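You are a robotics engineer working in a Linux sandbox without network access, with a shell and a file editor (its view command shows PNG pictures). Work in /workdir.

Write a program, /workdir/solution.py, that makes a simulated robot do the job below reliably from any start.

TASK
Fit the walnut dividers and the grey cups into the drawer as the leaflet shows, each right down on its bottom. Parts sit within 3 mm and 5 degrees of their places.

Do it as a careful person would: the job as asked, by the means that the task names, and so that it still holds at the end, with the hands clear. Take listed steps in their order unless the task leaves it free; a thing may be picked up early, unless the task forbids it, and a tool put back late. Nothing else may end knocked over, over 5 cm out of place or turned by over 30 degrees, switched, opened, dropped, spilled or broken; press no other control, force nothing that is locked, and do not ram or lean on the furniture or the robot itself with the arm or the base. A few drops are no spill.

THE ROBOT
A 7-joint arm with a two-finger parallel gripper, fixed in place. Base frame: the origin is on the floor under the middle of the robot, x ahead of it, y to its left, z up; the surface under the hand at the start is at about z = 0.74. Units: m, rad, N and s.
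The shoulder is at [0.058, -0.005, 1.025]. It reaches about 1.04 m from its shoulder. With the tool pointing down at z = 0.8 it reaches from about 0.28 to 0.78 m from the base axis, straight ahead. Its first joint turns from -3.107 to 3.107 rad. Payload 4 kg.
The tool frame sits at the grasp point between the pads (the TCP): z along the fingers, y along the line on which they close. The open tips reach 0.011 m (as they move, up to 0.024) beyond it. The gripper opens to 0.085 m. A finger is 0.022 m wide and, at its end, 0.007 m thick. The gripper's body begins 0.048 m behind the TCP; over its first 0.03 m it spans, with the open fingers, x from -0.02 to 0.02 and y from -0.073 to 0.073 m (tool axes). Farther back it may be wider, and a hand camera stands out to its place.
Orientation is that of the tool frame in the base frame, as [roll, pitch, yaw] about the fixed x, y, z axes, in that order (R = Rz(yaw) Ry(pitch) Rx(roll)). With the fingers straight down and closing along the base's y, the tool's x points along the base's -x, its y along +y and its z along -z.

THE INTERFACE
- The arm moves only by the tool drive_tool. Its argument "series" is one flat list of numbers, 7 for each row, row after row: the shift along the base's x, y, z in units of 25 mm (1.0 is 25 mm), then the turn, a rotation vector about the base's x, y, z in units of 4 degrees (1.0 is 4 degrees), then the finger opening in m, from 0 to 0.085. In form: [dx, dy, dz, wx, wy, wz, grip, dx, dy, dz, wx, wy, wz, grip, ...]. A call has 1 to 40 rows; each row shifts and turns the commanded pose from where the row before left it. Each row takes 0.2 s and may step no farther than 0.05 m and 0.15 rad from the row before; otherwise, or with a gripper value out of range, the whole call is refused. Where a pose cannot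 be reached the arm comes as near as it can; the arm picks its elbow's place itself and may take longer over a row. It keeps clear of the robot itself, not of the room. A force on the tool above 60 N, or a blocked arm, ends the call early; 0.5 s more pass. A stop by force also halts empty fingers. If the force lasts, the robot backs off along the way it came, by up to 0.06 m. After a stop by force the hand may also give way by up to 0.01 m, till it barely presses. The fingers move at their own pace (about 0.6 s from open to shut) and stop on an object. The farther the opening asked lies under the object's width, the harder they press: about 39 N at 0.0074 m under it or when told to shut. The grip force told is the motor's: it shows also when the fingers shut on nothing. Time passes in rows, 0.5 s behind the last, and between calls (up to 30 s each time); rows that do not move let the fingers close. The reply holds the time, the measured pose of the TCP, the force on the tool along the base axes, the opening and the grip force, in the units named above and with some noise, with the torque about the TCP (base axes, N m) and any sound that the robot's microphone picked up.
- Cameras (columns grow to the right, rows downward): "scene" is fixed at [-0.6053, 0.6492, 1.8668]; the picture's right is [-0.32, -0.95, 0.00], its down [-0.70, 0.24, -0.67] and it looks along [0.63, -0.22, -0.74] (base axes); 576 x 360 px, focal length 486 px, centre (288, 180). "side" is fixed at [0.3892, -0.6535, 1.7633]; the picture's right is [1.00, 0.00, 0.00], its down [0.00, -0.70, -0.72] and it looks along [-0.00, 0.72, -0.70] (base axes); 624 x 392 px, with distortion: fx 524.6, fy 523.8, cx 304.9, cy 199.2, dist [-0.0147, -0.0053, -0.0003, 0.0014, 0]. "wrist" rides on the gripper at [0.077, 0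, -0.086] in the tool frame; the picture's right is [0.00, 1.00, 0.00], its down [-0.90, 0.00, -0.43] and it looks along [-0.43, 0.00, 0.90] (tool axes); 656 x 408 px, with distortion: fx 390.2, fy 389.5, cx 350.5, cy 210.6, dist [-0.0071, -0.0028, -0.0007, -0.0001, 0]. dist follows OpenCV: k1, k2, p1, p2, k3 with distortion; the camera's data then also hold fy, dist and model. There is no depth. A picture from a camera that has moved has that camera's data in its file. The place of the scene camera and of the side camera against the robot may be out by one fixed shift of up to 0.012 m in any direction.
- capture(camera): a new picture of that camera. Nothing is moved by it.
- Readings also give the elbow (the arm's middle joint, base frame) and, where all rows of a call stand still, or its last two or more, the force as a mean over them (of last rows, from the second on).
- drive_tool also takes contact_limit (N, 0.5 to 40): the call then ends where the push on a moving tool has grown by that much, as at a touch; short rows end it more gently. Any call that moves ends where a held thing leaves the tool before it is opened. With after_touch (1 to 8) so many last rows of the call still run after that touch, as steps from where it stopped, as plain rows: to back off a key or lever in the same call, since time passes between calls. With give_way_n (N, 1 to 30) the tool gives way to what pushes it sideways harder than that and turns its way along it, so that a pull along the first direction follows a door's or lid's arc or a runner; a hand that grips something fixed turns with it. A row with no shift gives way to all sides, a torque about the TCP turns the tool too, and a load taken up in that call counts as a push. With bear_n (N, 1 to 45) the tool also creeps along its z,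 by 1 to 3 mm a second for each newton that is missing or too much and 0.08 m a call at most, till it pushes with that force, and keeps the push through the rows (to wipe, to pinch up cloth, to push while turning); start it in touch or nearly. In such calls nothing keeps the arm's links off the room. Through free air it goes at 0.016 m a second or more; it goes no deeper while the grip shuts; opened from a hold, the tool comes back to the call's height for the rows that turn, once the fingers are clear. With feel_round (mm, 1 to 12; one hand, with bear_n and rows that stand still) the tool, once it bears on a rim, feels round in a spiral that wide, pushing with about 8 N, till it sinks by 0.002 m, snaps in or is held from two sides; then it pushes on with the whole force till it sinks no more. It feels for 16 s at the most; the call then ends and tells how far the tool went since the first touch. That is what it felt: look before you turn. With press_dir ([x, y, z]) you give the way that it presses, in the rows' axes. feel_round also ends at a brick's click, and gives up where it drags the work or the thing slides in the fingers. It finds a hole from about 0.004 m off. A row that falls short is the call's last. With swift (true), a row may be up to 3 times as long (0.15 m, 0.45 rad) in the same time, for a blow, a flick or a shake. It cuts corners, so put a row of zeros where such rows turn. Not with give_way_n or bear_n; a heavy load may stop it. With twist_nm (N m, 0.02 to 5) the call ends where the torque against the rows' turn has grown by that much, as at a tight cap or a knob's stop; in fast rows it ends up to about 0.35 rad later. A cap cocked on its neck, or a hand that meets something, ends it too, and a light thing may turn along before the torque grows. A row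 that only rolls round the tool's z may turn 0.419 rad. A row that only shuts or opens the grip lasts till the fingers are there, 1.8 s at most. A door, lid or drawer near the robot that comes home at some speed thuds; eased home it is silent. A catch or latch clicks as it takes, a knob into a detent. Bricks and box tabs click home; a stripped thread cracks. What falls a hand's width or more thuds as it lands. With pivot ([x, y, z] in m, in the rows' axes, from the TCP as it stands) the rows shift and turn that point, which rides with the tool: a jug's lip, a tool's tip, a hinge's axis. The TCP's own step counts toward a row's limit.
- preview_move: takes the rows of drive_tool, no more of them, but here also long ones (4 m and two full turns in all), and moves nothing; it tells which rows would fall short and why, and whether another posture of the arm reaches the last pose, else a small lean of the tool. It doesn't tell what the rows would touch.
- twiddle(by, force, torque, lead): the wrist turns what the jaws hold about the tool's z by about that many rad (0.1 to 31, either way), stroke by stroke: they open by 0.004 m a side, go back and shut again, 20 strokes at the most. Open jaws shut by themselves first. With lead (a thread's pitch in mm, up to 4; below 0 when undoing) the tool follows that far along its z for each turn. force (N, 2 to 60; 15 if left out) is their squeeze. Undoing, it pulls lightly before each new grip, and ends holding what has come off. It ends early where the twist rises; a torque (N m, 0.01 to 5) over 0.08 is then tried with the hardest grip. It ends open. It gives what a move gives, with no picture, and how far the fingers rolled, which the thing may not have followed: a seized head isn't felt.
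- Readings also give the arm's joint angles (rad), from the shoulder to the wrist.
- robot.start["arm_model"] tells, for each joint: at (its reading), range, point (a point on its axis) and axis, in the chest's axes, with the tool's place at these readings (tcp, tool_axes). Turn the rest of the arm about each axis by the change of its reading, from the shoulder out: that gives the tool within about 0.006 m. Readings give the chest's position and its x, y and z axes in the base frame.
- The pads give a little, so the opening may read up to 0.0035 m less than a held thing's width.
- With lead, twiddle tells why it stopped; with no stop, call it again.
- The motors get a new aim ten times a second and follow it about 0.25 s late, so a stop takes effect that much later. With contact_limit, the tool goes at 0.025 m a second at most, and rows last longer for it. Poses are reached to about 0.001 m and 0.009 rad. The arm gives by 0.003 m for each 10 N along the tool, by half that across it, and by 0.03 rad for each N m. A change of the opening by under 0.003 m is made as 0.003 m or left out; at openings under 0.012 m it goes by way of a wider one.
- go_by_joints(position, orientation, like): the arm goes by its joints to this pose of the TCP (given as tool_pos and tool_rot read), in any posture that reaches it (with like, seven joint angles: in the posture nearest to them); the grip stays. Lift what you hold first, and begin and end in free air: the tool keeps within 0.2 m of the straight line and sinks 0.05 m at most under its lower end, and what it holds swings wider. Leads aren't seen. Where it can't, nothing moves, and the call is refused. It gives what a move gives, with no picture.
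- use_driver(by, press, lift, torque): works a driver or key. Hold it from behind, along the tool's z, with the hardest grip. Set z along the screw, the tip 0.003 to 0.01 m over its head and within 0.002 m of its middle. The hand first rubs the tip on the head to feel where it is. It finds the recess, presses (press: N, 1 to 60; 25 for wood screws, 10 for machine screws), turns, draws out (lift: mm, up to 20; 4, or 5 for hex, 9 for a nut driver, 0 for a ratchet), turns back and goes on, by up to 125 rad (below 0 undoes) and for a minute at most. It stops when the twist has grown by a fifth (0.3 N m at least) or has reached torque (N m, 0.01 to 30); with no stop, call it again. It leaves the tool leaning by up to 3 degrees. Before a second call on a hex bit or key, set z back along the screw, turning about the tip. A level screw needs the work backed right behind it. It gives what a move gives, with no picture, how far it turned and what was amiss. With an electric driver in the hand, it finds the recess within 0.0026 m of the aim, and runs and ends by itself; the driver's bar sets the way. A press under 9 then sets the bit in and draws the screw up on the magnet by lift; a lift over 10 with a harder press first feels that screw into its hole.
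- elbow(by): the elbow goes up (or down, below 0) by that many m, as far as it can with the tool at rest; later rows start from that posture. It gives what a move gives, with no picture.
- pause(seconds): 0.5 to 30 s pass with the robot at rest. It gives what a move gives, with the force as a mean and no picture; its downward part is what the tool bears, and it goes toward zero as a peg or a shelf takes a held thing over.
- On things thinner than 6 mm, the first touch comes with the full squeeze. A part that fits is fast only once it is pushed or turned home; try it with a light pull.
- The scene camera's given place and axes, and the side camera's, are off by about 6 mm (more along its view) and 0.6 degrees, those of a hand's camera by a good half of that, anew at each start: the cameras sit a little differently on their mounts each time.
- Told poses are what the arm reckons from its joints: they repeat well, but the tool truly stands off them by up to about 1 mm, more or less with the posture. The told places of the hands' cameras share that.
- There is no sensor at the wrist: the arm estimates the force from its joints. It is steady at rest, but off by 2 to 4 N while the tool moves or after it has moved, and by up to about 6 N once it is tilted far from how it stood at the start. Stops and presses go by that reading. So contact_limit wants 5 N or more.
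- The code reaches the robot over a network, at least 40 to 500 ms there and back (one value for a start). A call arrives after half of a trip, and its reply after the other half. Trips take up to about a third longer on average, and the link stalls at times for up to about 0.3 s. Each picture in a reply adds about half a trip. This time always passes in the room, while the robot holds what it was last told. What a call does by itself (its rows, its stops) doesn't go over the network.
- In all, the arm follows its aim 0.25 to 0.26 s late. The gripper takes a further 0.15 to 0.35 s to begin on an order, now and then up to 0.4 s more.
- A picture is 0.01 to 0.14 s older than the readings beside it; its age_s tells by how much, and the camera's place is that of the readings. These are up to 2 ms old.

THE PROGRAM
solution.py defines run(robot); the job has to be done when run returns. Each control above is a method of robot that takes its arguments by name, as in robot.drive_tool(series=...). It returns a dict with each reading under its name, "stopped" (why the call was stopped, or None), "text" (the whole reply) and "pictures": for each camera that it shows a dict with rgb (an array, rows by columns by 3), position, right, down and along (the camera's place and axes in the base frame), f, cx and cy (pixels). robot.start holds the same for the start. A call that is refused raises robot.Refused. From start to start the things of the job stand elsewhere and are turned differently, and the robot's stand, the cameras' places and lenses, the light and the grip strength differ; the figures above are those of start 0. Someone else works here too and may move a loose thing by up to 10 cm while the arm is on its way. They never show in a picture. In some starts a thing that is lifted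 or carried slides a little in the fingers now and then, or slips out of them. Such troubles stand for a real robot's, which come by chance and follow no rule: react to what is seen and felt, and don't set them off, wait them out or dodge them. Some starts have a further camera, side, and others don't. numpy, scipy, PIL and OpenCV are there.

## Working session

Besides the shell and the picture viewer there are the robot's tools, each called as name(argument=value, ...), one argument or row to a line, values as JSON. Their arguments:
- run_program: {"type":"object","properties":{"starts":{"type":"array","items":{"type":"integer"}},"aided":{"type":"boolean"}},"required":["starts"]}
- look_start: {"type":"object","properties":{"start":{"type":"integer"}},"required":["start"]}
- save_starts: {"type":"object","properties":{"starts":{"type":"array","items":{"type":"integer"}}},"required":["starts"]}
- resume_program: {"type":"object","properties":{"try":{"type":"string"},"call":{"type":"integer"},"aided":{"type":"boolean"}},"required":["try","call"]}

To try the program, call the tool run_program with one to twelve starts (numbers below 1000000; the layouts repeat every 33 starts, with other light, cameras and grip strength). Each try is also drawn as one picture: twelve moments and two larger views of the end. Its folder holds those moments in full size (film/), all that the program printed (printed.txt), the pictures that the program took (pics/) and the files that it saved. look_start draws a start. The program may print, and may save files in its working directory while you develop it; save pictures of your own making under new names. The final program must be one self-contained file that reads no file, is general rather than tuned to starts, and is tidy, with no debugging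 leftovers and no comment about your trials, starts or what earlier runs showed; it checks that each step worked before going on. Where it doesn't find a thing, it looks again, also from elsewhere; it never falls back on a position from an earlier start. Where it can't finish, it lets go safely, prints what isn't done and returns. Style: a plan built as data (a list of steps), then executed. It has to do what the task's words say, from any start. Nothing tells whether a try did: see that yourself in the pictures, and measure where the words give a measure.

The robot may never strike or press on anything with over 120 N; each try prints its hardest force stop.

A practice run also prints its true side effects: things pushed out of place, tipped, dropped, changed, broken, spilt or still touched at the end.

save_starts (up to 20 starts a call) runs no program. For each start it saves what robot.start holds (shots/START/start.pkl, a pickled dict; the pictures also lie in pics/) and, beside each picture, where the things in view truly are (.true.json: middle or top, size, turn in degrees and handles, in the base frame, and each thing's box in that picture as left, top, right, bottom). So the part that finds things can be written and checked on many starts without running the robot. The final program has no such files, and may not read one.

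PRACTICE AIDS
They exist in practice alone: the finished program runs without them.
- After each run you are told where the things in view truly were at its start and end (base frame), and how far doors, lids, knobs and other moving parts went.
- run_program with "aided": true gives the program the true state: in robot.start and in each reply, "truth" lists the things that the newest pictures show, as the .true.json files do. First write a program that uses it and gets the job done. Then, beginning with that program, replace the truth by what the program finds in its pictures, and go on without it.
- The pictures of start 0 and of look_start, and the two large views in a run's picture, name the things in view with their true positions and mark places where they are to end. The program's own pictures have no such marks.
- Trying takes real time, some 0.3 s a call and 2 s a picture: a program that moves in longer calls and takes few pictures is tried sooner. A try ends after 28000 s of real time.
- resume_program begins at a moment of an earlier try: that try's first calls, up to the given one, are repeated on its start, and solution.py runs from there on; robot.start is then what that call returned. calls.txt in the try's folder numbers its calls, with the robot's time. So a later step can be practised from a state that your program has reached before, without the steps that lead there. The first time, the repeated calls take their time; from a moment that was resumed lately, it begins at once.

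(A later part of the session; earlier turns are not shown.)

```bash
cd /workdir; cat src/p1_model.py
```

```text
"""Fits the walnut dividers and the grey cups into the drawer, as the leaflet shows.

Poses are 4 x 4 matrices in the base frame. The drawer's frame lies on the table under the middle
of its hollow, with x toward the walnut front. A part's frame lies in the middle of its bottom,
with x along its length and y across the two faces that the fingers take.
"""
import re
from collections import namedtuple
from contextlib import suppress
from copy import copy

import cv2
import numpy as np
from numpy.linalg import inv, norm
from scipy.ndimage import binary_closing, label, map_coordinates, minimum_filter
from scipy.optimize import least_squares
from scipy.spatial import cKDTree
from scipy.spatial.transform import Rotation

MM = 0.001
DEG = np.pi / 180

# ---------------------------------------------------------------------------------- the plan

Step = namedtuple("Step", "panel kind x y turn")    # place in the drawer: mm, mm, degrees

PLAN = [
    Step(2, "long divider", 0, 34.5, 0),
    Step(2, "long divider", 0, -34.5, 0),
    Step(3, "crossbar", 132, 0, 90),
    Step(3, "crossbar", 66, 0, 90),
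    Step(4, "short divider", 0, 0, 90),
    Step(4, "short divider", -132, 0, 90),
    Step(4, "short divider", -66, -69, 90),
    Step(5, "short divider", 0, 69, 90),
    Step(5, "short divider", -66, 69, 90),
    Step(5, "short divider", -132, 69, 90),
    Step(6, "cup", 99, -69, 0),
    Step(6, "cup", 99, 69, 0),
    Step(6, "cup", 165, 0, 0),
]


# ------------------------------------------------------------------------------------- poses

def pose(x=0.0, y=0.0, z=0.0, yaw=0.0):
    return twist([x, y, z, 0, 0, yaw])


def twist(six):
    """The pose with this shift and this rotation vector."""
    T = np.eye(4)
    T[:3, :3] = Rotation.from_rotvec(six[3:]).as_matrix()
    T[:3, 3] = six[:3]
    return T


def untwist(T):
    return np.r_[T[:3, 3], Rotation.from_matrix(T[:3, :3]).as_rotvec()]


def pitched(angle):
    return twist([0, 0, 0, 0, angle, 0])


def raised(T, height):
    return pose(z=height) @ T


def carry(T, points):
    return np.asarray(points, float) @ T[:3, :3].T + T[:3, 3]


def yaw_of(T):
    return np.arctan2(T[1, 0], T[0, 0])


def levelled(T, z):
    return pose(*T[:2, 3], z, yaw_of(T))


def wrap(angle, period=2 * np.pi):
    return (angle + period / 2) % period - period / 2


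def lattice(*axes):
    """All combinations of the given coordinates, one point a row."""
    return np.stack(np.meshgrid(*axes, indexing="ij"), -1).reshape(-1, len(axes))


# ------------------------------------------------------------------------------------ shapes

class Solid:
    """A body of boxes less cut-outs, each given as x0, x1, y0, y1, z0, z1 in mm."""

    def __init__(self, boxes, cuts=()):
        boxes, cuts = (np.array(b, float).reshape(-1, 3, 2) * MM for b in (boxes, cuts))
        self.bounds = np.c_[boxes[:, :, 0].min(0), boxes[:, :, 1].max(0)]
        self.middle, self.size = self.bounds.mean(1), np.ptp(self.bounds, axis=1)
        planes = [np.unique(np.concatenate([boxes, cuts])[:, k].round(7)) for k in range(3)]
        middles = lattice(*[(p[1:] + p[:-1]) / 2 for p in planes])[:, None]
        within = [((middles > b[..., 0]) & (middles < b[..., 1])).all(2).any(1) for b in (boxes, cuts)]
        filled = (within[0] & ~within[1]).reshape([len(p) - 1 for p in planes])
        self.edges = np.array(list(self._edges(filled, planes)))
        self.boxes = np.array(list(self._boxes(filled, planes)))

    @staticmethod
    def _edges(filled, planes):
        """Grid lines with one or three filled cells round them."""
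        for k in range(3):
            i, j = [a for a in range(3) if a != k]
            cells = np.pad(filled, 1).astype(int).transpose(i, j, k)
            around = [cells[:-1, :-1], cells[1:, :-1], cells[:-1, 1:], cells[1:, 1:]]
            pattern = sum(c << n for n, c in enumerate(around)) * (sum(around) % 2)
            for a, b in np.argwhere(pattern.any(2)):
                changes = np.flatnonzero(np.diff(pattern[a, b]))
                for first, last in zip(changes, changes[1:]):
                    if pattern[a, b, first + 1]:
                        edge = np.zeros((2, 3))
                        edge[:, i], edge[:, j], edge[:, k] = planes[i][a], planes[j][b], planes[k][[first, last]]
                        yield edge

    @staticmethod
    def _boxes(filled, planes):
        """Large boxes that together cover the filled cells."""
        left = filled.copy()
        while left.any():
            low = np.argwhere(left)[0]
            high = low + 1
            for k in (2, 1, 0):
                step = np.eye(3, dtype=int)[k]
                while high[k] < filled.shape[k] and filled[tuple(map(slice, low, high + step))].all():
                    high += step
            left[tuple(map(slice, low, high))] = False
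            yield [planes[k][[low[k], high[k]]] for k in range(3)]

    def joined(self, other, T):
        """This body together with another that stands square to it."""
        both = copy(self)
        both.edges = np.r_[self.edges, carry(T, other.edges)]
        both.boxes = np.r_[self.boxes, np.sort(carry(T, other.boxes.transpose(0, 2, 1)).transpose(0, 2, 1))]
        return both

    def edge_points(self, counts):
        """So many points on each edge, with their edge's direction and number."""
        spans = self.edges[:, 1] - self.edges[:, 0]
        edge = np.repeat(np.arange(len(counts)), counts)
        share = (np.arange(len(edge)) - (np.cumsum(counts) - counts)[edge] + 1) / (counts[edge] + 1)
        return self.edges[edge, 0] + share[:, None] * spans[edge], spans[edge] / norm(spans[edge], axis=1)[:, None], edge

    def entry(self, eye, rays):
        """At what multiple of its length each ray from the eye first meets the body."""
        rays = np.where(abs(rays) < 1e-9, 1e-9, rays)
        first = np.full(len(rays), np.inf)
        for box in self.boxes:
            low, high = (box[:, 0] - eye) / rays, (box[:, 1] - eye) / rays
            enter, leave = np.minimum(low, high).max(1), np.maximum(low, high).min(1)
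            first = np.where((enter < leave) & (leave > 0), np.minimum(first, enter), first)
        return first

    def hides(self, eye, points):
        return self.entry(eye, points - eye) < 1 - 0.2 * MM / norm(points - eye, axis=1)

    def distance(self, points):
        """From the nearest of the points to the body."""
        outside = np.maximum(self.boxes[:, :, 0] - points[:, None], points[:, None] - self.boxes[:, :, 1])
        return norm(np.maximum(outside, 0), axis=2).min()


TABLE_Z = 0.74
FLOOR, WALL, FRONT = 8.5 * MM, 68 * MM, 92 * MM       # heights on the drawer
PLATE = 44 * MM                                     # height of a divider
BOARD = Solid([(206.7, 225.4, -123.1, 123.1, 0, 91.9)])    # the walnut front
DRAWER = Solid(
    [(-206.7, 206.7, -110.8, 110.8, 0, 68), BOARD.bounds.ravel() / MM],
    [(-195.1, 195.1, -99.1, 99.1, 8.5, 69)]
    + [(x - 3.75, x + 3.75, -102, 102, 8.5, 69) for x in (-132, -66, 0, 66, 132)]
    + [(-198.1, 198.1, y - 5.25, y + 5.25, 8.5, 69) for y in (-34.5, 34.5)])

# turns: the turns about z, in degrees, that leave the part looking the same
# foot: its height over the table while it waits; bites: how deep the fingers may take it, in mm
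# match: the share of its edges that a picture has to show
Kind = namedtuple("Kind", "solid turns foot bites match", defaults=[0.62])
KINDS = {
    "long divider": Kind(Solid(
        [(-197.25, 197.25, -4.5, 4.5, 0, 44)],
        [(x - 3.75, x + 3.75, -5, 5, 22, 45) for x in (66, 132)]
        + [(x - 3.75, x + 3.75, y, y + 4, -1, 45) for x in (-132, -66, 0) for y in (-5.5, 1.5)]), (0,), 8 * MM, (25, 18)),
    "crossbar": Kind(Solid(
        [(-101.25, 101.25, -3, 3, 0, 44)],
        [(x - 5.25, x + 5.25, -4, 4, -1, 22) for x in (-34.5, 34.5)]), (0, 180), 8 * MM, (25, 18, 13, 9)),
    "short divider": Kind(Solid([(-32.25, 32.25, -3, 3, 0, 44)]), (0, 180), 8 * MM, (25, 18, 13, 9)),
    "cup": Kind(Solid([(-28.4, 28.4, -28.4, 28.4, 0, 58)], [(-26, 26, -26, 26, 3, 59)]), (0, 90, 180, 270), 0, (24, 18, 13), 0.42),
}
Part = namedtuple("Part", "kind pose")
Block = namedtuple("Block", "solid slots count")


def slotted(x, y, slots, width, count):
    cuts = [(-x - 1, x + 1, slot - width / 2, slot + width / 2, 8, 23) for slot in slots]
    return Block(Solid([(-x, x, -y, y, 0, 22)], cuts), [pose(0, slot * MM, 8 * MM) for slot in slots], count)


BLOCKS = {                                          # in which the dividers wait
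    "long divider": slotted(80, 36, (-20, 20), 10.5, 1),
    "short divider": slotted(25, 65, (-45, 0, 45), 7.5, 2),
    "crossbar": slotted(24, 38, (-21, 21), 7.5, 1),
}


def shapes(parts, catalogue=KINDS):
    return [(catalogue[part.kind].solid, part.pose) for part in parts]


SHOULDER = np.array([0.06, 0.0, 1.025])
WRIST = (0, 0, -0.3095)                              # in the tool frame
FINGERS_DOWN = twist([0, 0, 0, np.pi, 0, 0])         # the camera is on the side of +x
WIDE_OPEN = 0.085


def tip_reach(opening):
    """How far the finger tips stand out beyond the TCP."""
    return np.interp(opening, [0, 0.02, 0.04, 0.057, 0.07, 0.085], [24, 23.5, 22, 19, 16, 11]) * MM


def finger_boxes(opening):
    """Boxes round the pad, the link and the knuckle of each finger, in the tool frame."""
    y, z = opening / 2 / MM, tip_reach(opening) / MM
    one = np.array([(-11, 11, y, y + 7, z - 38, z), (-9, 9, y, y + 13, z - 50, z - 8),
                    (-14, 14, y, y + 22, z - 62, z - 44), (-14, 14, y + 15, y + 38, z - 80, z - 47)])
    other = one[:, [0, 1, 3, 2, 4, 5]] * (1, 1, -1, -1, 1, 1)
    return np.r_[one, other].reshape(-1, 3, 2) * MM


def hand_points(opening):
    """Points all over the outside of the fingers, the gripper's body and the camera, in the tool frame."""
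    y, z = opening / 2 / MM, tip_reach(opening) / MM
    side = np.array([(11, y, z), (11, y + 7, z), (11, y + 8, z - 20), (13, y + 14, z - 37), (14, y + 29, z - 45),
                     (14, 58 + 0.35 * y, z - 82), (38, 62 + 0.25 * y, -100), (45, 45, -170)])
    side = np.concatenate([np.linspace(a, b, 6, endpoint=False) for a, b in zip(side, side[1:])])
    fingers = (side * lattice((-1, 0, 1), (-1, 1), (1,))[:, None]).reshape(-1, 3)
    palm = lattice((-20, 20), (-y - 10, 0, y + 10), (z - 42, z - 60))
    camera = lattice((45, 70, 100), (-35, 0, 35), (-72, -130))
    return np.r_[fingers, palm, camera] * MM
```

```bash
cd /workdir; cat src/p3_arm.py
```

```text
# ----------------------------------------------------------------------------------- the arm

CARRY = 0.91                # a height of the TCP at which a held part clears the drawer


class Trouble(Exception):
    """A step did not work."""


def azimuth(T):
    return np.arctan2(*(T[:2, 3] - SHOULDER[:2])[::-1])


def heading(T):
    """The tool's turn about the vertical, whatever its lean."""
    _, _, z, w = Rotation.from_matrix((T @ inv(FINGERS_DOWN))[:3, :3]).as_quat()
    return 2 * np.arctan2(z, w)


def roll(T):
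    """About what the last joint reads at this pose."""
    return wrap(heading(T) - azimuth(T))


def stretch(T):
    """From the shoulder to the wrist at this pose of the tool."""
    return norm(carry(T, WRIST) - SHOULDER)


def leaned(T, about, angle):
    """The pose turned about a point, so that the wrist comes toward the robot."""
    side = azimuth(pose(*about))
    return pose(*about, side) @ pitched(-angle) @ inv(pose(*about, side)) @ T


def within_reach(T, about, limit=0.72, nearest=0.0):
    """The pose, leaned about a point no more than it takes to have the wrist neither too far nor too near."""
    def excess(option):
        return max(0, stretch(option) - limit, nearest - norm((carry(option, WRIST) - SHOULDER)[:2]))

    way = 1 if stretch(T) > limit else -1
    return min((leaned(T, about, way * angle) for angle in np.arange(0, 60, 0.5) * DEG), key=excess) if excess(T) else T


def between(a, b, share):
    T = np.eye(4)
    T[:3, :3] = twist(untwist(b @ inv(a)) * share)[:3, :3] @ a[:3, :3]
    T[:3, 3] = a[:3, 3] + share * (b[:3, 3] - a[:3, 3])
    return T


def difference(a, b):
    """The shift and the turn, in the base's axes, that lead from pose a to pose b."""
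    return np.r_[b[:3, 3] - a[:3, 3], untwist(b @ inv(a))[3:]]


def rows_for(a, b, step):
    change = difference(a, b)
    return int(np.ceil(max(norm(change[:3]) / step, norm(change[3:]) / 0.13, 1e-6)))


class Arm:
    """Moves the tool to poses, and keeps track of the pose that the arm was last told."""

    def __init__(self, robot):
        self.robot = robot
        self.read(robot.start)
        self.aim, self.grip = self.tool, WIDE_OPEN
        self.mount = inv(self.tool) @ camera_pose(robot.start["pictures"]["wrist"])

    def read(self, reply):
        self.tool = pose(*reply["tool_pos"])
        self.tool[:3, :3] = Rotation.from_euler("xyz", reply["tool_rot"]).as_matrix()
        self.force, self.squeeze = np.array(reply["wrist_force"]), reply["grasp_force"]
        self.opening, self.joints = reply["opening"], reply["joint angles"]
        self.short = next((reply[name] for name in reply if name.startswith("out of reach")), None)
        self.stopped = reply["stopped"] or self.short

    def drive(self, poses, **options):
        """One row for each pose. Tells whether all of them ran."""
        swings = 0
        while poses:
            way = [self.aim] + poses[:40]
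            series = [float(v) for a, b in zip(way, way[1:])
                      for v in (*difference(a, b) / np.repeat([25 * MM, 4 * DEG], 3), self.grip)]
            self.read(self.robot.drive_tool(series=series, **options))
            if not self.stopped:
                self.aim, poses = way[-1], poses[40:]
                continue
            row = int(np.clip(int((re.findall(r"row (\d+)", self.stopped) or [1])[0]), 1, len(way) - 1))
            self.aim = self.tool
            if "row's line" in self.stopped:
                line, gone = way[row][:3, 3] - way[row - 1][:3, 3], self.tool[:3, 3] - way[row - 1][:3, 3]
                self.aim = between(way[row - 1], way[row], np.clip(gone @ line / (line @ line + 1e-12), 0, 1))
                self.aim[2, 3] = self.tool[2, 3]
            cramped = "robot's body" in self.stopped
            if not (cramped or self.short) or swings == 4:
                return False
            swings += 1
            self.read(self.robot.elbow(by=-0.04 if cramped and self.joints[2] * self.joints[0] < 0 else 0.1))
            self.aim = self.tool
            poses = self.rows_to(way[row], 0.02) + poses[row:]
        return True

    def glide(self, poses):
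        """Drives through free air and comes to rest."""
        if not self.drive(poses + poses[-1:]):
            raise Trouble(f"the arm was stopped on its way: {self.stopped}")

    def anchor(self, like=None):
        """Tells the arm its aim as a whole pose, since stops leave the sum of the rows in doubt."""
        angles = Rotation.from_matrix(self.aim[:3, :3]).as_euler("xyz")
        with suppress(self.robot.Refused):
            self.read(self.robot.go_by_joints(position=self.aim[:3, 3].tolist(), orientation=angles.tolist(),
                                              like=like or self.joints))

    def set_elbow(self, target):
        """Keeps the elbow from drifting aside, and leans it away from the mast for work on the far left."""
        side, (_, shoulder, swing, elbow, _, wrist, last) = azimuth(self.aim), self.joints
        lean = float(np.clip(max(side, azimuth(target)) - 60 * DEG, 0, 0.6))
        if abs(swing + lean) > 0.3 or shoulder < 0:
            self.travel(raised(self.aim, max(0, CARRY - self.aim[2, 3])))
            self.anchor([side - lean, abs(shoulder), -lean, elbow, 0, wrist, last + wrap(roll(self.aim) - last)])

    def rows_to(self, target, step):
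        count = rows_for(self.aim, target, step)
        return [between(self.aim, target, (n + 1) / count) for n in range(count)]

    def line(self, target, step=0.025, rest=0, **options):
        return self.drive(self.rows_to(target, step) + [target] * rest, **options)

        self.grip = opening
        self.drive([self.aim] * 2)

    def travel(self, target, height=0.0, step=0.04):
        """Rises to the height, swings round the robot without winding up the wrist, and comes down."""
        ends = [raised(T, max(0, height - T[2, 3])) for T in (self.aim, target)]
        ends = [T if stretch(T) < 0.728 else within_reach(T, T[:3, 3], 0.728) for T in ends]
        rolls = [self.joints[6] + wrap(roll(ends[0]) - self.joints[6]), roll(ends[1])]
        polar = np.array([[azimuth(T), norm(T[:2, 3] - SHOULDER[:2]), T[2, 3], r] for T, r in zip(ends, rolls)])
        leans = [pose(yaw=-heading(T)) @ T for T in ends]
        fine = [between(self.aim, ends[0], s) for s in np.linspace(0, 1, 20)]
        for share in np.linspace(0, 1, 200):
            side, radius, z, turn = polar[0] + share * (polar[1] - polar[0])
            T = pose(yaw=side + turn) @ between(*leans, share)
            T[:3, 3] = SHOULDER[0] + radius * np.cos(side), SHOULDER[1] + radius * np.sin(side), z
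            fine.append(T)
        fine += [between(ends[1], target, s) for s in np.linspace(0, 1, 20)]
        changes = np.array([difference(a, b) for a, b in zip(fine, fine[1:])])
        way = np.r_[0, np.cumsum(np.maximum(norm(changes[:, :3], axis=1) / step, norm(changes[:, 3:], axis=1) / 0.14))]
        count = int(way[-1]) + 3
        speeds = np.minimum.reduce([np.ones(count), np.arange(1, count + 1) / 3, np.arange(count, 0, -1) / 3])
        marks = np.interp(np.cumsum(speeds) / speeds.sum() * way[-1], way, np.arange(len(fine)))
        poses = [between(fine[int(m)], fine[min(int(m) + 1, len(fine) - 1)], m % 1) for m in marks[:-1]]
        self.glide(poses + [target])

    def viewpoint(self, point, distance, like, up=8 * DEG):
        """The tool's pose, turned like the given one, for a picture that has the point so far up."""
        T = pose(*-like[:3, 3]) @ like
        T[:3, 3] = point - carry(T @ self.mount, distance * np.array([0, -np.sin(up), np.cos(up)]))
        return within_reach(T, point, 0.70, 0.36)

    def look(self):
        return View(self.robot.capture(camera="wrist")["pictures"]["wrist"], self.tool, self.mount, self.opening)

    def look_from(self, target):
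        self.set_elbow(target)
        self.travel(target, CARRY)
        return self.look()
```

```bash
cd /workdir; cat src/p2_vision.py
```

```text
# ---------------------------------------------------------------------------------- pictures

def ramp(values, low, high):
    return np.clip((values - low) / (high - low), 0, 1).astype(np.float32)


def camera_pose(picture):
    T = pose(*picture["position"])
    T[:3, :3] = Rotation.from_matrix(np.c_[picture["right"], picture["down"], picture["along"]]).as_matrix()
    return T


class View:
    """A picture with its camera. For the hand camera, the fingers are masked out."""

    def __init__(self, picture, tool=None, mount=None, opening=None):
        self.image = cv2.GaussianBlur(np.asarray(picture["rgb"], np.float32), (0, 0), 0.7)
        self.camera = camera_pose(picture) if tool is None else tool @ mount
        self.focal = np.array([picture["f"], picture.get("fy", picture["f"])])
        self.centre = np.array([picture["cx"], picture["cy"]]) - 0.5
        self.lens = np.asarray(picture.get("dist", np.zeros(5)), float)
        self.tool, self.opening = tool, opening
        self.free = np.ones(self.image.shape[:2], np.uint8)
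        if tool is not None:
            for box in finger_boxes(opening):
                outline = cv2.convexHull(self.project(carry(tool, lattice(*box))).round().astype(np.int32))
                cv2.fillConvexPoly(self.free, outline, 0)
        self.free = cv2.erode(self.free, np.ones((9, 9), np.uint8), borderValue=0)

    def project(self, points):
        seen = carry(inv(self.camera), points)
        x, y = np.clip(seen[:, :2] / np.maximum(seen[:, 2:], MM), -2, 2).T
        k1, k2, p1, p2, k3 = self.lens
        r = np.minimum(x * x + y * y, 2)
        bend = 1 + r * (k1 + r * (k2 + r * k3))
        return self.centre + self.focal * np.c_[x * bend + 2 * p1 * x * y + p2 * (r + 2 * x * x),
                                                y * bend + 2 * p2 * x * y + p1 * (r + 2 * y * y)]

    def shows(self, points, bodies=()):
        """Which of the points are in the picture, behind neither a finger nor one of the bodies."""
        shown = self.read(self.free, points) > 0
        for solid, T in bodies:
            shown[shown] = ~solid.hides(carry(inv(T), self.camera[:3, 3]), carry(inv(T), points[shown]))
        return shown

    def rays(self):
        """The directions of every fourth pixel, rows by columns by 3."""
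        rows, columns = (np.arange(1.5, size, 4) for size in self.free.shape)
        matrix = np.r_[np.c_[np.diag(self.focal), self.centre], [[0, 0, 1]]]
        flat = cv2.undistortPoints(lattice(rows, columns)[:, None, ::-1].copy(), matrix, self.lens)[:, 0]
        rays = np.c_[flat, np.ones(len(flat))] @ self.camera[:3, :3].T
        return (rays / norm(rays, axis=1)[:, None]).reshape(len(rows), -1, 3)

    def ranges(self, bodies):
        """How far those rays run before they meet one of the bodies."""
        rays = self.rays()
        hits = [solid.entry(carry(inv(T), self.camera[:3, 3]), rays.reshape(-1, 3) @ T[:3, :3]) for solid, T in bodies]
        return np.min(hits + [np.full(rays[..., 0].size, 9.0)], axis=0).reshape(rays.shape[:2])

    def read(self, layer, points):
        pixels = (self.project(points) + 0.5) * layer.shape[1] / self.free.shape[1]
        pixels = np.clip(pixels.astype(int), 0, np.array(layer.shape[1::-1]) - 1)
        return layer[pixels[:, 1], pixels[:, 0]]

    def layer(self, name):
        """How much each pixel looks like walnut, pale wood or the dark inside of a cup: 0 to 1."""
        logs = np.log(self.image + 6)
        red, yellow, light = logs[..., 0] - logs[..., 1], logs[..., 1] - logs[..., 2], self.image[..., 1]
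        grey = (abs(red) < 0.12) & (abs(yellow) < 0.1) & (light > 90)
        if grey.mean() > 0.05:
            red, yellow = red - np.median(red[grey]), yellow - np.median(yellow[grey])
            light = light / np.percentile(light[grey], 30)
        else:
            light = light / 160
        walnut = ramp(red - 0.45 * yellow, 0.05, 0.13) * ramp(yellow, 0.0, 0.08)
        if name == "walnut":
            return walnut
        if name == "walnut top":
            return walnut * ramp(light, -0.6, 0.8)
        if name == "pale":
            return ramp(yellow, 0.04, 0.12) * ramp(red, -0.04, 0.0) * (1 - walnut)
        return ramp(light, 0.75, 0.3) * ramp(red, 0.16, 0.08) * ramp(yellow, 0.2, 0.1)

    def edge_offsets(self, pixels, normals, reach):
        """How far along its normal the nearest clear edge is from each pixel, and its contrast."""
        steps = np.arange(-reach - 1, reach + 1.25, 0.5)
        profile = 0
        for aside in (-1.5, 0, 1.5):
            at = (pixels + aside * normals[:, ::-1] * (1, -1))[:, None] + steps[:, None] * normals[:, None]
            profile = profile + cv2.remap(self.image, at.astype(np.float32), None, cv2.INTER_CUBIC,
                                          borderMode=cv2.BORDER_REPLICATE) / 3
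        slope = norm(profile[:, 2:] - profile[:, :-2], axis=2)
        before, here, after, steps = slope[:, :-2], slope[:, 1:-1], slope[:, 2:], steps[2:-2]
        peaks = here * ((here >= before) & (here > after))
        best = np.arange(len(pixels)), (np.sqrt(peaks) * np.exp(-(steps / reach) ** 2)).argmax(1)
        fine = 0.25 * (before - after)[best] / np.minimum((before - 2 * here + after)[best], -1e-6)
        return steps[best[1]] + np.clip(fine, -0.5, 0.5), peaks[best]


# ---------------------------------------------------------------- fitting shapes to pictures

Fit = namedtuple("Fit", "pose match count information")


def outline(view, solid, T, others=()):
    """The visible edge points of a body, with their pixels, normals and edge numbers."""
    ends = view.project(carry(T, solid.edges.reshape(-1, 3))).reshape(-1, 2, 2)
    lengths = norm(ends[:, 1] - ends[:, 0], axis=1)
    points, along, edge = solid.edge_points(np.clip(lengths / 3.5, 0, 30 + lengths / 10).astype(int))
    shown = view.shows(carry(T, points), [(solid, T), *others])
    points, along, edge = points[shown], along[shown], edge[shown]
    pixels = view.project(carry(T, points))
    ahead = view.project(carry(T, points + along * MM)) - pixels
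    normals = ahead[:, ::-1] * (-1, 1) / np.maximum(norm(ahead, axis=1), 1e-9)[:, None]

    eye = carry(inv(T), view.camera[:3, 3])
    aside = np.cross(points - eye, along)
    aside *= 0.02 * MM / np.maximum(norm(aside, axis=1), 1e-9)[:, None]
    outer = ~(solid.hides(eye, eye + 3 * (points + aside - eye)) & solid.hides(eye, eye + 3 * (points - aside - eye)))
    clear = np.ones(len(points), bool)
    a, b = cKDTree(pixels).query_pairs(4, output_type="ndarray").T
    gaps = abs(((pixels[a] - pixels[b]) * normals[a]).sum(1))
    crowded = (edge[a] != edge[b]) & (abs((normals[a] * normals[b]).sum(1)) > 0.8) & (0.3 < gaps) & (gaps < 3)
    for one, other in ((a, b), (b, a)):
        clear[one[crowded & (outer[other] | ~outer[one])]] = False
    return points[clear], pixels[clear], normals[clear], edge[clear]


def fit(views, solid, guess, doubt, others=(), reaches=(6, 4, 3, 2, 2), start=None, pivot=np.eye(4)):
    """Moves a body till its edges lie on the pictures' edges.

    doubt: how far the guess may be off along and about the axes of the body's pivot, in mm and degrees.
    The match is the share of the visible edges that have an edge of the picture on them.
    """
    prior = np.diag((np.array(doubt) * np.repeat([MM, DEG], 3)) ** -2.0)
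    placed = lambda six: guess @ pivot @ twist(six) @ inv(pivot)
    six = np.zeros(6) if start is None else untwist(inv(guess @ pivot) @ start @ pivot)
    match, count, information = 0.0, 0, np.zeros((6, 6))
    for reach in reaches:
        slopes, gaps, weights, edges = [], [], [], []
        for number, view in enumerate(views):
            points, pixels, normals, edge = outline(view, solid, placed(six), others)
            if len(points):
                gap, contrast = view.edge_offsets(pixels, normals, reach)
                moved = [view.project(carry(placed(six + d), points)) for d in 1e-5 * np.eye(6)]
                slopes.append(np.stack([((m - pixels) * normals).sum(1) / 1e-5 for m in moved], 1))
                gaps.append(gap)
                weights.append(ramp(contrast, 2.5, 9))
                edges.append(edge + number * len(solid.edges))
        if not slopes:
            return Fit(guess, 0.0, 0, information)
        slopes, gaps, weights, edges = map(np.concatenate, (slopes, gaps, weights, edges))
        members = np.unique(edges)[:, None] == edges
        both, step = np.c_[slopes, gaps], np.zeros(6)
        for width in np.array([1.5, 1, 0.7, 0.5, 0.5, 0.5]) * reach / 1.3:
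            # Each point is off by its own noise, and each edge as a whole by its bevel and blur.
            trust = weights / (1 + ((gaps - slopes @ step) / width) ** 2) ** 2 / 0.5 ** 2
            sums = (members * trust) @ both
            normal = (both.T * trust) @ both - (sums.T / (members @ trust + 0.25 ** -2)) @ sums
            information = normal[:6, :6]
            step = np.linalg.solve(information + prior, normal[:6, 6] - prior @ six)
        six = six + step
        match = np.average((abs(gaps - slopes @ step) < 1) & (weights > 0.15), weights=np.bincount(edges)[edges] ** -0.5)
        count = len(gaps)
    return Fit(placed(six), float(match), count, information)


def search(views, solid, guess, doubt, others=(), span=6 * MM, pivot=np.eye(4)):
    """The best of several fits that start from places round the guess."""
    trials = [fit(views, solid, guess, doubt, others, (7, 5, 3), guess @ pose(x, y), pivot)
              for x, y in lattice((0, -span, span), (0, -span, span))]
    return fit(views, solid, guess, doubt, others, (3, 2, 2), max(trials, key=lambda f: f.match).pose, pivot)


def calibrate(views, fits):
    """The correction to the camera's seat on the hand, and the drawer's pose, from the drawer seen from several sides."""
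    def misfit(x):
        drawer = fits[0].pose @ twist(x[6:])
        terms = [x[:6] / np.repeat([5 * MM, 0.5 * DEG], 3), drawer[2, :2] / (0.05 * DEG),
                 [(drawer[2, 3] - TABLE_Z) / (0.7 * MM)]]
        for view, found in zip(views, fits):
            in_camera = inv(view.camera) @ found.pose
            own = inv(found.information + np.eye(6))
            move = np.stack([untwist(in_camera @ twist(d) @ inv(in_camera)) / 1e-6 for d in 1e-6 * np.eye(6)], 1)
            spread = move @ own @ move.T + np.diag(np.repeat([0.4 * MM, 0.05 * DEG], 3) ** 2)
            error = untwist(inv(view.camera @ twist(x[:6])) @ drawer @ inv(in_camera))
            terms.append(np.linalg.solve(np.linalg.cholesky(spread), error))
        return np.concatenate(terms)

    x = least_squares(misfit, np.zeros(12), x_scale=MM, loss="soft_l1", f_scale=2).x
    return twist(x[:6]), fits[0].pose @ twist(x[6:])


# ----------------------------------------------------------------------- searching the table

class Chart:
    """A map of the table from above, on which several views are laid over each other."""

    def __init__(self, views, frame, xs, ys, cell):
        self.views, self.frame, self.cell = views, frame, cell
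        self.xs, self.ys = np.arange(*xs, cell), np.arange(*ys, cell)

    def agreed(self, name, height, bodies=(), least=2):
        """The lowest value that any view has of each point at this height; 0 where too few views show it."""
        points = carry(self.frame, lattice(self.xs, self.ys, [height]))
        lowest, counts = np.ones(len(points), np.float32), np.zeros(len(points), int)
        for view in self.views:
            shown = view.shows(points, bodies)
            lowest[shown] = np.minimum(lowest[shown], view.read(view.layer(name), points[shown]))
            counts += shown
        return (lowest * (counts >= least)).reshape(len(self.xs), len(self.ys))

    def sample(self, layer, points):
        cells = (carry(inv(self.frame), points)[:, :2] - (self.xs[0], self.ys[0])) / self.cell
        return map_coordinates(layer, cells.T, order=1)

    def score(self, layer, patches, yaw):
        """At each cell, the weighted sum of the layer's means over patches (weight, boxes in mm)."""
        half = int(max(np.hypot(*np.abs(np.reshape(b, (2, 2))).max(1)) for _, boxes in patches for b in boxes)
                   * MM / self.cell) + 1
        offsets = np.arange(-half, half + 1) * self.cell / MM
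        x, y = carry(pose(yaw=-yaw), lattice(offsets, offsets, [0])).T[:2]
        soft = self.cell / MM
        kernel = 0
        for weight, boxes in patches:
            cover = sum(ramp(np.minimum.reduce([x - x0, x1 - x, y - y0, y1 - y]), -soft / 2, soft / 2)
                        for x0, x1, y0, y1 in boxes)
            kernel = kernel + weight * cover / cover.sum()
        return cv2.filter2D(layer, -1, kernel.reshape(len(offsets), -1), borderType=cv2.BORDER_CONSTANT)

    def peaks(self, terms, yaws, least, apart):
        """Score and pose of the places where the (layer, patches) terms add up best."""
        best, turn = np.full((len(self.xs), len(self.ys)), -9, np.float32), 0
        for yaw in yaws:
            total = sum(self.score(layer, patches, yaw) for layer, patches in terms)
            best, turn = np.maximum(best, total), np.where(total > best, yaw, turn)
        found = []
        while best.max() > least and len(found) < 100:
            i, j = np.unravel_index(best.argmax(), best.shape)
            found.append((best[i, j], self.frame @ pose(self.xs[i], self.ys[j], 0, turn[i, j])))
            best[np.hypot(self.xs[:, None] - self.xs[i], self.ys - self.ys[j]) < apart] = -9
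        return found


def frame_boxes(x, y, width):
    """The four sides of a rectangle's border, from its inner half-sizes."""
    return [(-x, x, y, y + width), (-x, x, -y - width, -y), (x, x + width, -y, y), (-x - width, -x, -y, y)]


def spot_drawer(views):
    """The rough pose of the best match for a pale rim with a walnut front, or None."""
    chart = Chart(views, pose(z=TABLE_Z), (-0.3, 1.0), (-0.9, 0.9), 5 * MM)
    rim = [(1, frame_boxes(195, 99, 12)), (-1, [(-140, 140, -45, 45)]), (-0.5, frame_boxes(213, 117, 10))]
    front = [(0.7, [(207, 226, -120, 120)]), (-0.3, [(232, 245, -120, 120)])]
    terms = [(chart.agreed("pale", WALL, least=1), rim), (chart.agreed("walnut", FRONT - 5 * MM, least=1), front)]
    found = chart.peaks(terms, np.arange(0, 360, 3) * DEG, 0.5, 0.2)
    return next((T for _, T in found if 0.25 < norm(T[:2, 3] - SHOULDER[:2]) < 0.8), None)


def trace(chart, layer, T, least):
    """Pose and length of the straight strip of a layer that runs through about this pose."""
    along, strips = np.arange(-200, 201) * 2 * MM, []
    for turn in np.arange(-7, 7.1, 0.5) * DEG:
        line = T @ pose(yaw=turn)
        profile = chart.sample(layer, carry(line, lattice(along, (-MM, MM), [0]))).reshape(-1, 2).mean(1)
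        pieces, _ = label(binary_closing(profile > least, np.ones(7)))
        piece = (pieces == pieces[200]) & (pieces > 0)
        if piece.any():
            strips.append((profile[piece].sum(), line @ pose(along[piece].mean()), np.ptp(along[piece])))
    return max(strips, key=lambda strip: strip[0], default=(0, T, 0))[1:]


def notches_ahead(views, T):
    """A long divider's pose with x toward its notches: they are dark where its grooves leave a bright web."""
    def brightness(way):
        points = carry(way, lattice((65, 67, 131, 133), (-1, 0, 1), (44,)) * MM)
        return np.concatenate([v.read(v.image, points)[v.shows(points), 1] for v in views]).mean()

    return min(T, T @ pose(yaw=np.pi), key=brightness)


def nearest_views(views, solid, T):
    corners = carry(T, lattice(*solid.bounds))
    return sorted(views, key=lambda v: norm(v.camera[:3, 3] - T[:3, 3]) - v.shows(corners).sum())[:3]


def surroundings(views, drawer):
    """A chart of the table, and which of its cells lie outside the drawer."""
    chart = Chart(views, drawer, (-0.7, 0.64), (-0.22, 0.4), 2 * MM)
    x, y = chart.xs[:, None], chart.ys
    return chart, (abs(x - 0.012) > 0.224) | (abs(y) > 0.114 + 0.018 * (x > 0.19))


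def spot_parts(views, drawer):
    """The dividers and cups that stand round the drawer."""
    chart, outside = surroundings(views, drawer)
    tops, hollows = chart.agreed("walnut top", 8 * MM + PLATE) * outside, chart.agreed("dark", 56 * MM) * outside
    ridge = [(1, [(-28, 28, -2, 2)]), (-1, [(-28, 28, 8, 12), (-28, 28, -12, -8)])]
    square = [(1, [(-24, 24, -24, 24)]), (-1, frame_boxes(30, 30, 6))]
    rough = [Part("cup", T) for _, T in chart.peaks([(hollows, square)], np.arange(0, 90, 3) * DEG, 0.45, 0.05)]
    for score, T in chart.peaks([(tops, ridge)], np.arange(0, 180, 5) * DEG, 0.12, 0.025):
        if all(KINDS[p.kind].solid.distance(carry(inv(p.pose), T[None, :3, 3] + [0, 0, 0.02])) > 0.012 for p in rough):
            T, length = trace(chart, tops, T, 0.3 * score)
            rough += [Part(name, raised(T, kind.foot)) for name, kind in KINDS.items()
                      if name != "cup" and abs(length - kind.solid.size[0]) < 20 * MM]
    found = []
    for part in rough:
        solid = KINDS[part.kind].solid
        others = [(DRAWER, drawer)] + shapes(p for p in rough if p is not part)
        near = nearest_views(views, solid, part.pose)
        best = fit(near, solid, part.pose, (4, 3, 0.5, 0.2, 0.2, 3), others, (5, 4, 3, 2, 2))
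        if best.match > (0.35 if part.kind == "cup" else 0.6):
            found.append(Part(part.kind, notches_ahead(near, best.pose) if part.kind == "long divider" else best.pose))
    return found


def spot_blocks(views, drawer, parts):
    """The slotted blocks, each named after the dividers that it takes."""
    chart, outside = surroundings(views, drawer)
    tops, found = chart.agreed("pale", 22 * MM, shapes(parts), 1) * outside, []
    for name, (solid, _, count) in BLOCKS.items():
        x, y = solid.bounds[:2, 1] / MM
        patches = [(1, [(-x, x, -y, y)]), (-1, frame_boxes(x + 2, y + 2, 8))]
        fits = [fit(nearest_views(views, solid, T), solid, T, (5, 5, 0.3, 0.1, 0.1, 4),
                    [(DRAWER, drawer)] + shapes(parts), (7, 5, 4, 3, 2, 2))
                for _, T in chart.peaks([(tops, patches)], np.arange(0, 180, 4) * DEG, 0.3, 0.06)[:8]
                if all(norm(T[:2, 3] - block.pose[:2, 3]) > 0.065 for block in found)]
        found += [Part(name, f.pose) for f in sorted(fits, key=lambda f: -f.match)[:count] if f.match > 0.6]
    return found


WORK_AREA = np.array([(-0.64, -0.17), (0.6, 0.3)])      # round the drawer


def spot_fallen(views, drawer, name, bodies, alike):
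    """The pose of a part that lies or leans anyhow, or None.

    Its silhouette has to cover the pixels of its colour that the bodies of like colour leave unexplained.
    """
    solid, random = KINDS[name].solid, np.random.default_rng(0)
    maps, strays = [], []
    for view in views:
        eye, rays = view.camera[:3, 3], view.rays()
        on_table = carry(inv(drawer), eye + rays * (TABLE_Z - eye[2]) / rays[..., 2:])[..., :2]
        inside = ((WORK_AREA[0] < on_table) & (on_table < WORK_AREA[1])).all(2)
        colour, free = (cv2.resize(layer.astype(np.float32), rays.shape[1::-1], interpolation=cv2.INTER_AREA)
                        for layer in (view.layer("dark" if name == "cup" else "walnut"), view.free))
        unexplained = inside & (minimum_filter(view.ranges(alike), 3) > 2)
        value = np.minimum(2 * colour - 1, unexplained) * (free > 0.99)
        maps.append((view, value, view.ranges(bodies)))
        spots = rays[minimum_filter(value, 2) > 0.3]
        if len(spots):
            pairs = spots[random.integers(len(spots), size=(len(spots) // 2 + 100, 2))]
            strays.append(eye + pairs * (TABLE_Z + random.uniform(0, 0.07, (len(pairs), 1, 1)) - eye[2]) / pairs[..., 2:])
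    if not strays:
        return None

    faces = np.eye(3)[random.choice(3, 300, p=1 / solid.size / sum(1 / solid.size))] * random.choice((-1, 1), (300, 1))
    skin = np.where(faces, faces / 2, random.uniform(-0.5, 0.5, faces.shape)) * solid.size

    def cover(middles, turns):
        points, normals = (np.einsum("nij,mj->nmi", turns.as_matrix(), v) for v in (skin, faces))
        points = points + middles[:, None]
        total = -10.0 * (points[..., 2] < TABLE_Z - 2 * MM).sum(1)
        for view, value, ranges in maps:
            near = view.shows(middles) | view.shows(points[:, 0])
            rays, flat = view.camera[:3, 3] - points[near], points[near].reshape(-1, 3)
            lengths = norm(rays, axis=2)
            facing = np.maximum((rays * normals[near]).sum(2), 0) / lengths
            shown = lengths < view.read(ranges, flat).reshape(lengths.shape) + 3 * MM
            total[near] += (facing * shown * view.read(value, flat).reshape(lengths.shape)).sum(1)
        return total

    pairs = random.permutation(np.concatenate(strays))[:3000]
    middles, along = pairs.mean(1), pairs[:, 1] - pairs[:, 0]
    turns = Rotation.from_euler("xz", np.c_[random.uniform(0, np.pi, len(pairs)), np.arctan2(along[:, 1], along[:, 0])])
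    for spread in np.geomspace(1, 0.06, 30):
        best = np.resize(np.argsort(-cover(middles, turns))[:60], 420)
        steps = spread * random.normal(size=(420, 6)) * (np.arange(420) >= 60)[:, None] * random.random((420, 1))
        middles = middles[best] + turns[best].apply(steps[:, :3] * (0.01 + 0.1 * solid.size))
        turns = turns[best] * Rotation.from_rotvec(steps[:, 3:] * 0.03 / solid.size[[2, 0, 0]])

    centre = pose(*solid.middle)
    guesses = [twist(np.r_[middles[0], (turns[0] * flip).as_rotvec()]) @ inv(centre)
               for flip in Rotation.create_group("T" if name == "cup" else "D2")]
    near = nearest_views(views, solid, guesses[0])
    found = max((fit(near, solid, guess, (4, 4, 4, 8, 4, 4), bodies, (5, 4, 3, 2, 2), pivot=centre) for guess in guesses),
                key=lambda f: f.match + 0.2 * f.pose[2, 2] * (name == "short divider"))
    note("fallen", name, found.match, found.count, cover(middles[:1], turns[:1]), untwist(inv(drawer) @ found.pose @ centre) / U)
    return found.pose if found.match > 0.9 * KINDS[name].match else None
```

```bash
cd /workdir; sed -n 1,260p src/p4_job.py
```

```text
# -------------------------------------------------------------------------- choosing a grasp

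# grip: the tool's pose in the part's frame; goal: the part's next pose; spare: how far over the goal it is let go
Grasp = namedtuple("Grasp", "cost part grip goal spare", defaults=[0.0])


def seat_of(step, turn=0):
    return pose(step.x * MM, step.y * MM, FLOOR, (step.turn + turn) * DEG)


def width_of(kind, grip):
    return abs(grip[:3, 1]) @ np.ptp(KINDS[kind].solid.bounds, axis=1)


def jaws(kind, grip):
    """The openings for going round a part, holding it and letting it go."""
    width = width_of(kind, grip)
    if width < 0.02:
        return width + 8 * MM, 0.0, width + 8 * MM
    return width + 14 * MM, width - (3 if kind == "cup" else 8) * MM, width + 6 * MM


def grip_on(kind, side, tilt, bite):
    """The tool's pose in the part's frame, with the camera toward one side and tilted up on it."""
    tips = KINDS[kind].solid.bounds[2, 1] - bite * MM + 11 * MM * abs(np.sin(tilt))
    at_tips = pose(z=tips, yaw=side * DEG) @ pitched(-tilt) @ FINGERS_DOWN
    return at_tips @ pose(z=-tip_reach(width_of(kind, at_tips)))


def seating_grasps(step, part, drawer):
    """Grasps by the faces that take a standing part to its place. The fingers cannot follow a cup into its cell."""
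    kind = KINDS[step.kind]
    for own in (0, 90) if step.kind == "cup" else (0,):
        turned = part._replace(pose=part.pose @ pose(yaw=own * DEG))
        for side, tilt, bite in lattice((0, 180), np.arange(-20, 51, 2) * DEG, kind.bites):
            grip = grip_on(step.kind, side, tilt, bite)
            cost = abs(tilt) + max(0, -tilt) + 0.2 * DEG * (25 - bite) ** 1.5
            spare = (bite - 12) * MM if step.kind == "cup" else 0.0
            for turn in kind.turns:
                yield Grasp(cost, turned, grip, drawer @ seat_of(step, turn), spare)


def standing_grasps(part, slots):
    """Grasps by the ends that take a short divider to an empty slot."""
    for side, tilt in lattice((90, 270), np.arange(-20, 51, 10) * DEG):
        grip = grip_on(part.kind, side, tilt, 22)
        for slot in slots:
            for turn in (0, np.pi):
                yield Grasp(abs(tilt) + norm(slot[:3, 3] - part.pose[:3, 3]), part, grip, slot @ pose(yaw=turn))


def clearance(tool, opening, bodies):
    points = carry(tool, hand_points(opening))
    return min([solid.distance(carry(inv(T), points)) for solid, T in bodies
                if solid.distance(carry(inv(T), tool[None, :3, 3])) < 0.15], default=1.0)


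def choose_grasp(grasps, bodies):
    """The easiest of the grasps that have reach and room at both ends of the way, or None."""
    options = []
    for grasp in grasps:
        taking, leaving = grasp.part.pose @ grasp.grip, raised(grasp.goal @ grasp.grip, grasp.spare)
        short = max(0, stretch(raised(taking, 20 * MM)) - 0.724)
        if short < 25 * MM and 0.3 < stretch(leaving) and stretch(raised(leaving, 0.1)) < 0.724:
            rolls = abs(roll(taking)), abs(roll(leaving))
            if max(rolls) < 150 * DEG:
                cost = grasp.cost + short / MM * 3 * DEG + 0.2 * stretch(taking) + 0.03 * sum(rolls)
                options.append((cost, grasp, taking, leaving))
    for _, grasp, taking, leaving in sorted(options, key=lambda option: option[0]):
        wide, _, free = jaws(grasp.part.kind, grasp.grip)
        others = apart_from(bodies, grasp.part)
        if clearance(leaving, free, others) > 1.5 * MM and clearance(taking, wide, others) > 2.5 * MM:
            return grasp
    return None


def apart_from(bodies, part):
    return [(solid, T) for solid, T in bodies
            if solid is not KINDS[part.kind].solid or norm(T[:3, 3] - part.pose[:3, 3]) > 10 * MM]


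# ------------------------------------------------------------------------ a part in the hand

class Load:
    """A part in the fingers. It may slide down in them, and it swivels easily about their tips."""

    SLIDES = (0.3, 1.5, 8, 0.1, 0.3, 0.4), [pose(z=-depth * MM) for depth in (0, 4, 8, 12, 16)]
    SWIVELS = (0.3, 1, 0.3, 0.1, 8, 0.4), [pitched(angle * DEG) for angle in (0, -4, 4, -8, 8)]

    def __init__(self, grasp, held, home):
        self.grasp, self.home, self.kind = grasp, home, grasp.part.kind
        self.solid = KINDS[self.kind].solid
        self.half = self.solid.bounds[0, 1]
        self.held = self.seen = held        # in the tool frame: as reckoned, and as the last picture had it
        self.slid = 0.0

    def moved(self, T, change):
        pivot = pose(*carry(inv(self.seen), (0, 0, 0.02)))
        return T @ pivot @ change @ inv(pivot)

    def compare(self, view, motions, others=()):
        """Which of these motions since the last picture fits this one best: its match, and its shift and turn."""
        (doubt, starts), guess = motions, view.tool @ self.seen
        pivot = pose(*carry(inv(self.seen), (0, 0, 0.02)))
        fits = [fit([view], self.solid, guess, doubt, others, (7, 5, 3, 2, 2), self.moved(guess, start), pivot)
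                for start in starts]
        found = max(fits, key=lambda f: f.match + 0.05 * (f is fits[0]))
        return found.match, untwist(inv(guess @ pivot) @ found.pose @ pivot)

    def slide(self, depth):
        self.slid += depth
        self.held = self.held @ pose(z=-depth)

    def check(self, view):
        """Takes in a slide since the grasp. Tells how far beside the middle of the fingers the part appears."""
        match, change = self.compare(view, self.SLIDES)
        note("   hand", match, change / U)
        if match < 0.75 * KINDS[self.kind].match or change[2] > 4 * MM:
            raise Trouble(f"the {self.kind} does not sit in the fingers as it was taken")
        self.held = self.moved(self.held, pose(yaw=change[5]))
        if change[2] < -3 * MM:
            self.slide(-change[2] - 0.7 * MM)
        self.seen = self.moved(self.seen, twist(change))
        aside = self.seen[1, 3] - self.held[1, 3]
        self.seen = pose(y=-aside) @ self.seen
        return aside

    def follow(self, view, others):
        """Takes in a slide or a swivel since the last picture."""
        (match, swivel), (rival, slide) = (self.compare(view, m, others) for m in (self.SWIVELS, self.SLIDES))
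        note("   follow", match, swivel[4] / DEG, rival, slide[2] / MM)
        if slide[2] < -2 * MM and rival > match - 0.03 and (rival > match + 0.05 or abs(swivel[4]) > 1.5 * DEG):
            self.slide(-slide[2])
            self.seen = self.moved(self.seen, twist(slide))
            if rival < match + 0.05:
                raise Trouble(f"the {self.kind} has moved in the fingers")
        else:
            self.held = self.moved(self.held, pitched(swivel[4]))
            self.seen = self.moved(self.seen, twist(swivel))


GENTLE = 7                  # N
# Where to try next if a part does not go in: mm away from the end that was held up, and mm across.
OFFSETS = [(0, 0), (0.7, 0), (0.3, 0.8), (0.3, -0.8), (1.5, 0), (0.7, 1.5), (0.7, -1.5)]
RUB = [(0, 0), (1, 0), (1, 1), (0, 1), (-1, 1), (-1, 0), (-1, -1), (0, -1), (1, -1), (0, 0),
       (-1, 1), (-1, -1), (0, 0), (1, 1), (0, 0)]


def ledges(step):
    """The heights of a part's bottom at which it has to slip into grooves, notches or a cell."""
    if step.kind == "long divider":
        return [WALL]
    if step.kind == "crossbar":
        return [WALL, FLOOR + PLATE / 2]
    return [WALL, FLOOR + PLATE] if step.y or step.kind == "cup" else [FLOOR + PLATE]


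class Insertion:
    """Lowers the part in hand into its place, ledge by ledge."""

    def __init__(self, job, step):
        self.job, self.arm, self.load = job, job.arm, job.load
        self.seat, self.ledges = inv(job.drawer) @ job.load.grasp.goal, ledges(step)
        self.margin = 4 * MM + self.load.half * DEG         # above a ledge, the part is clear of it
        self.depth = 3 * MM + self.load.half * 3 * DEG      # below it, an end that is held up shows
        self.inward = -np.sign(step.y) * self.seat[1, :2] * (step.kind == "short divider")
        self.shift = np.zeros(2)
        self.steer_by_load()

    def steer_by_load(self):
        self.unslid = self.load.held @ pose(z=self.load.slid)

    def at(self, height, aside=(0, 0), yaw=0):
        """The tool's pose that has the part's bottom at this height over the table."""
        part = pose(*(self.shift + aside), height - FLOOR + self.load.slid, yaw)
        return self.job.drawer @ self.seat @ part @ inv(self.unslid)

    def offset(self):
        return untwist(inv(self.job.drawer @ self.seat) @ self.arm.tool @ self.load.held)

    def ends(self):
        bottom = [(-self.load.half, 0, 0), (self.load.half, 0, 0)]
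        return carry(inv(self.job.drawer) @ self.arm.tool @ self.load.held, bottom)[:, 2]

    def height(self):
        return self.ends().mean()

    def see_drawer(self, view):
        found = fit([view], self.job.filled, self.job.drawer, (2, 2, 0.5, 0.05, 0.05, 0.3),
                    [(self.load.solid, view.tool @ self.load.seen)], pivot=pose(*self.seat[:2, 3], WALL))
        note("   drawer", found.match, untwist(inv(self.job.drawer @ self.seat) @ found.pose @ self.seat) / U, "ends", self.ends() / MM, true_part(self.arm.tool @ self.load.held))
        if found.match > 0.55:
            self.job.drawer = found.pose
        return found.match > 0.55

    def approach(self):
        for _ in range(3):
            self.arm.travel(self.at(FRONT + self.margin + 2 * MM), CARRY)
            view = self.arm.look()
            self.arm.mount = pose(y=-self.load.check(view)) @ self.arm.mount
            view.camera = view.tool @ self.arm.mount
            if self.see_drawer(view):
                return
            self.job.find_drawer()
        raise Trouble("the drawer is not where it was")

    def line_up(self, height):
        """Over the place. The wrist ignores small turns, so it is brought to its heading by larger ones."""
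        self.steer_by_load()
        self.arm.glide(self.arm.rows_to(self.at(height), 0.015))
        self.arm.anchor()
        for kick in (1.2, -1.5, 1.8, -2.1, 2.4, -2.7):
            note("   settle", self.offset() / U)
            if abs(self.offset()[5]) * self.load.half < 0.4 * MM:
                break
            self.arm.glide([self.at(height, yaw=kick * DEG), self.at(height)])

    def push(self, ledge, below):
        """Down past a ledge. Once one end is in, a long part swings a little so that the other finds its groove."""
        start = min(ledge + self.margin, self.height())
        rows = self.arm.rows_to(self.at(start), 5 * MM)
        rows += [self.at(height) for height in np.arange(start, below - 3 * MM, -1.5 * MM)[1:]]
        for n, height in enumerate(np.arange(below - 4 * MM, below - self.depth, -MM)):
            rows.append(self.at(height, yaw=(1, 0, -1, 0)[n % 4] * DEG * (self.load.half > 0.05)))
        free = self.arm.drive(rows + [self.at(below - self.depth)], contact_limit=GENTLE)
        note("  push", ledge / MM, self.shift / MM, free, self.offset() / U, self.arm.force)
        if not free and ledge != self.ledges[0]:
            pressed = self.height() - 3 * MM
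            self.arm.drive([self.at(pressed, 1.5 * MM * np.array(aside)) for aside in RUB])
            note("  rub", pressed / MM, self.offset() / U, self.arm.force)
            if self.height() < pressed + MM:
                free = self.arm.line(self.at(below - self.depth), 1.5 * MM, contact_limit=GENTLE)
                note("  push on", free, self.offset() / U, self.arm.force)

    def clear(self, ledge):
        """Gets both ends past a ledge. A picture may make too much of a slide, so a slid part goes deeper."""
        first, held_up = ledge == self.ledges[0], 0
        base = 0.6 * MM * self.inward if first else self.shift
        for away, across in OFFSETS:
            self.shift = base + np.array([-held_up * away, across]) * MM
            if first:
                self.line_up(ledge + self.margin)
            below = ledge - min(self.load.slid, 4 * MM)
            self.push(ledge, below)
            view = self.arm.look()
            self.load.follow(view, [(self.job.filled, self.job.drawer)])
            self.see_drawer(view)
            if self.ends().max() < below - self.depth / 2 - 0.5 * MM:
                self.shift = self.shift - 0.6 * MM * self.inward * first
                return
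            slope = np.diff(self.ends())[0]
            held_up = np.sign(slope) * (abs(slope) > self.depth / 2)
            swivel = abs(untwist(inv(self.unslid) @ self.load.held)[4])
            note("  FAILED", ledge / MM, "swivel", swivel / DEG, "held up", held_up)
            if first:
                self.arm.line(raised(self.arm.aim, ledge + self.margin - self.ends().min()), 6 * MM)
            elif swivel > 4 * DEG:
                break
```

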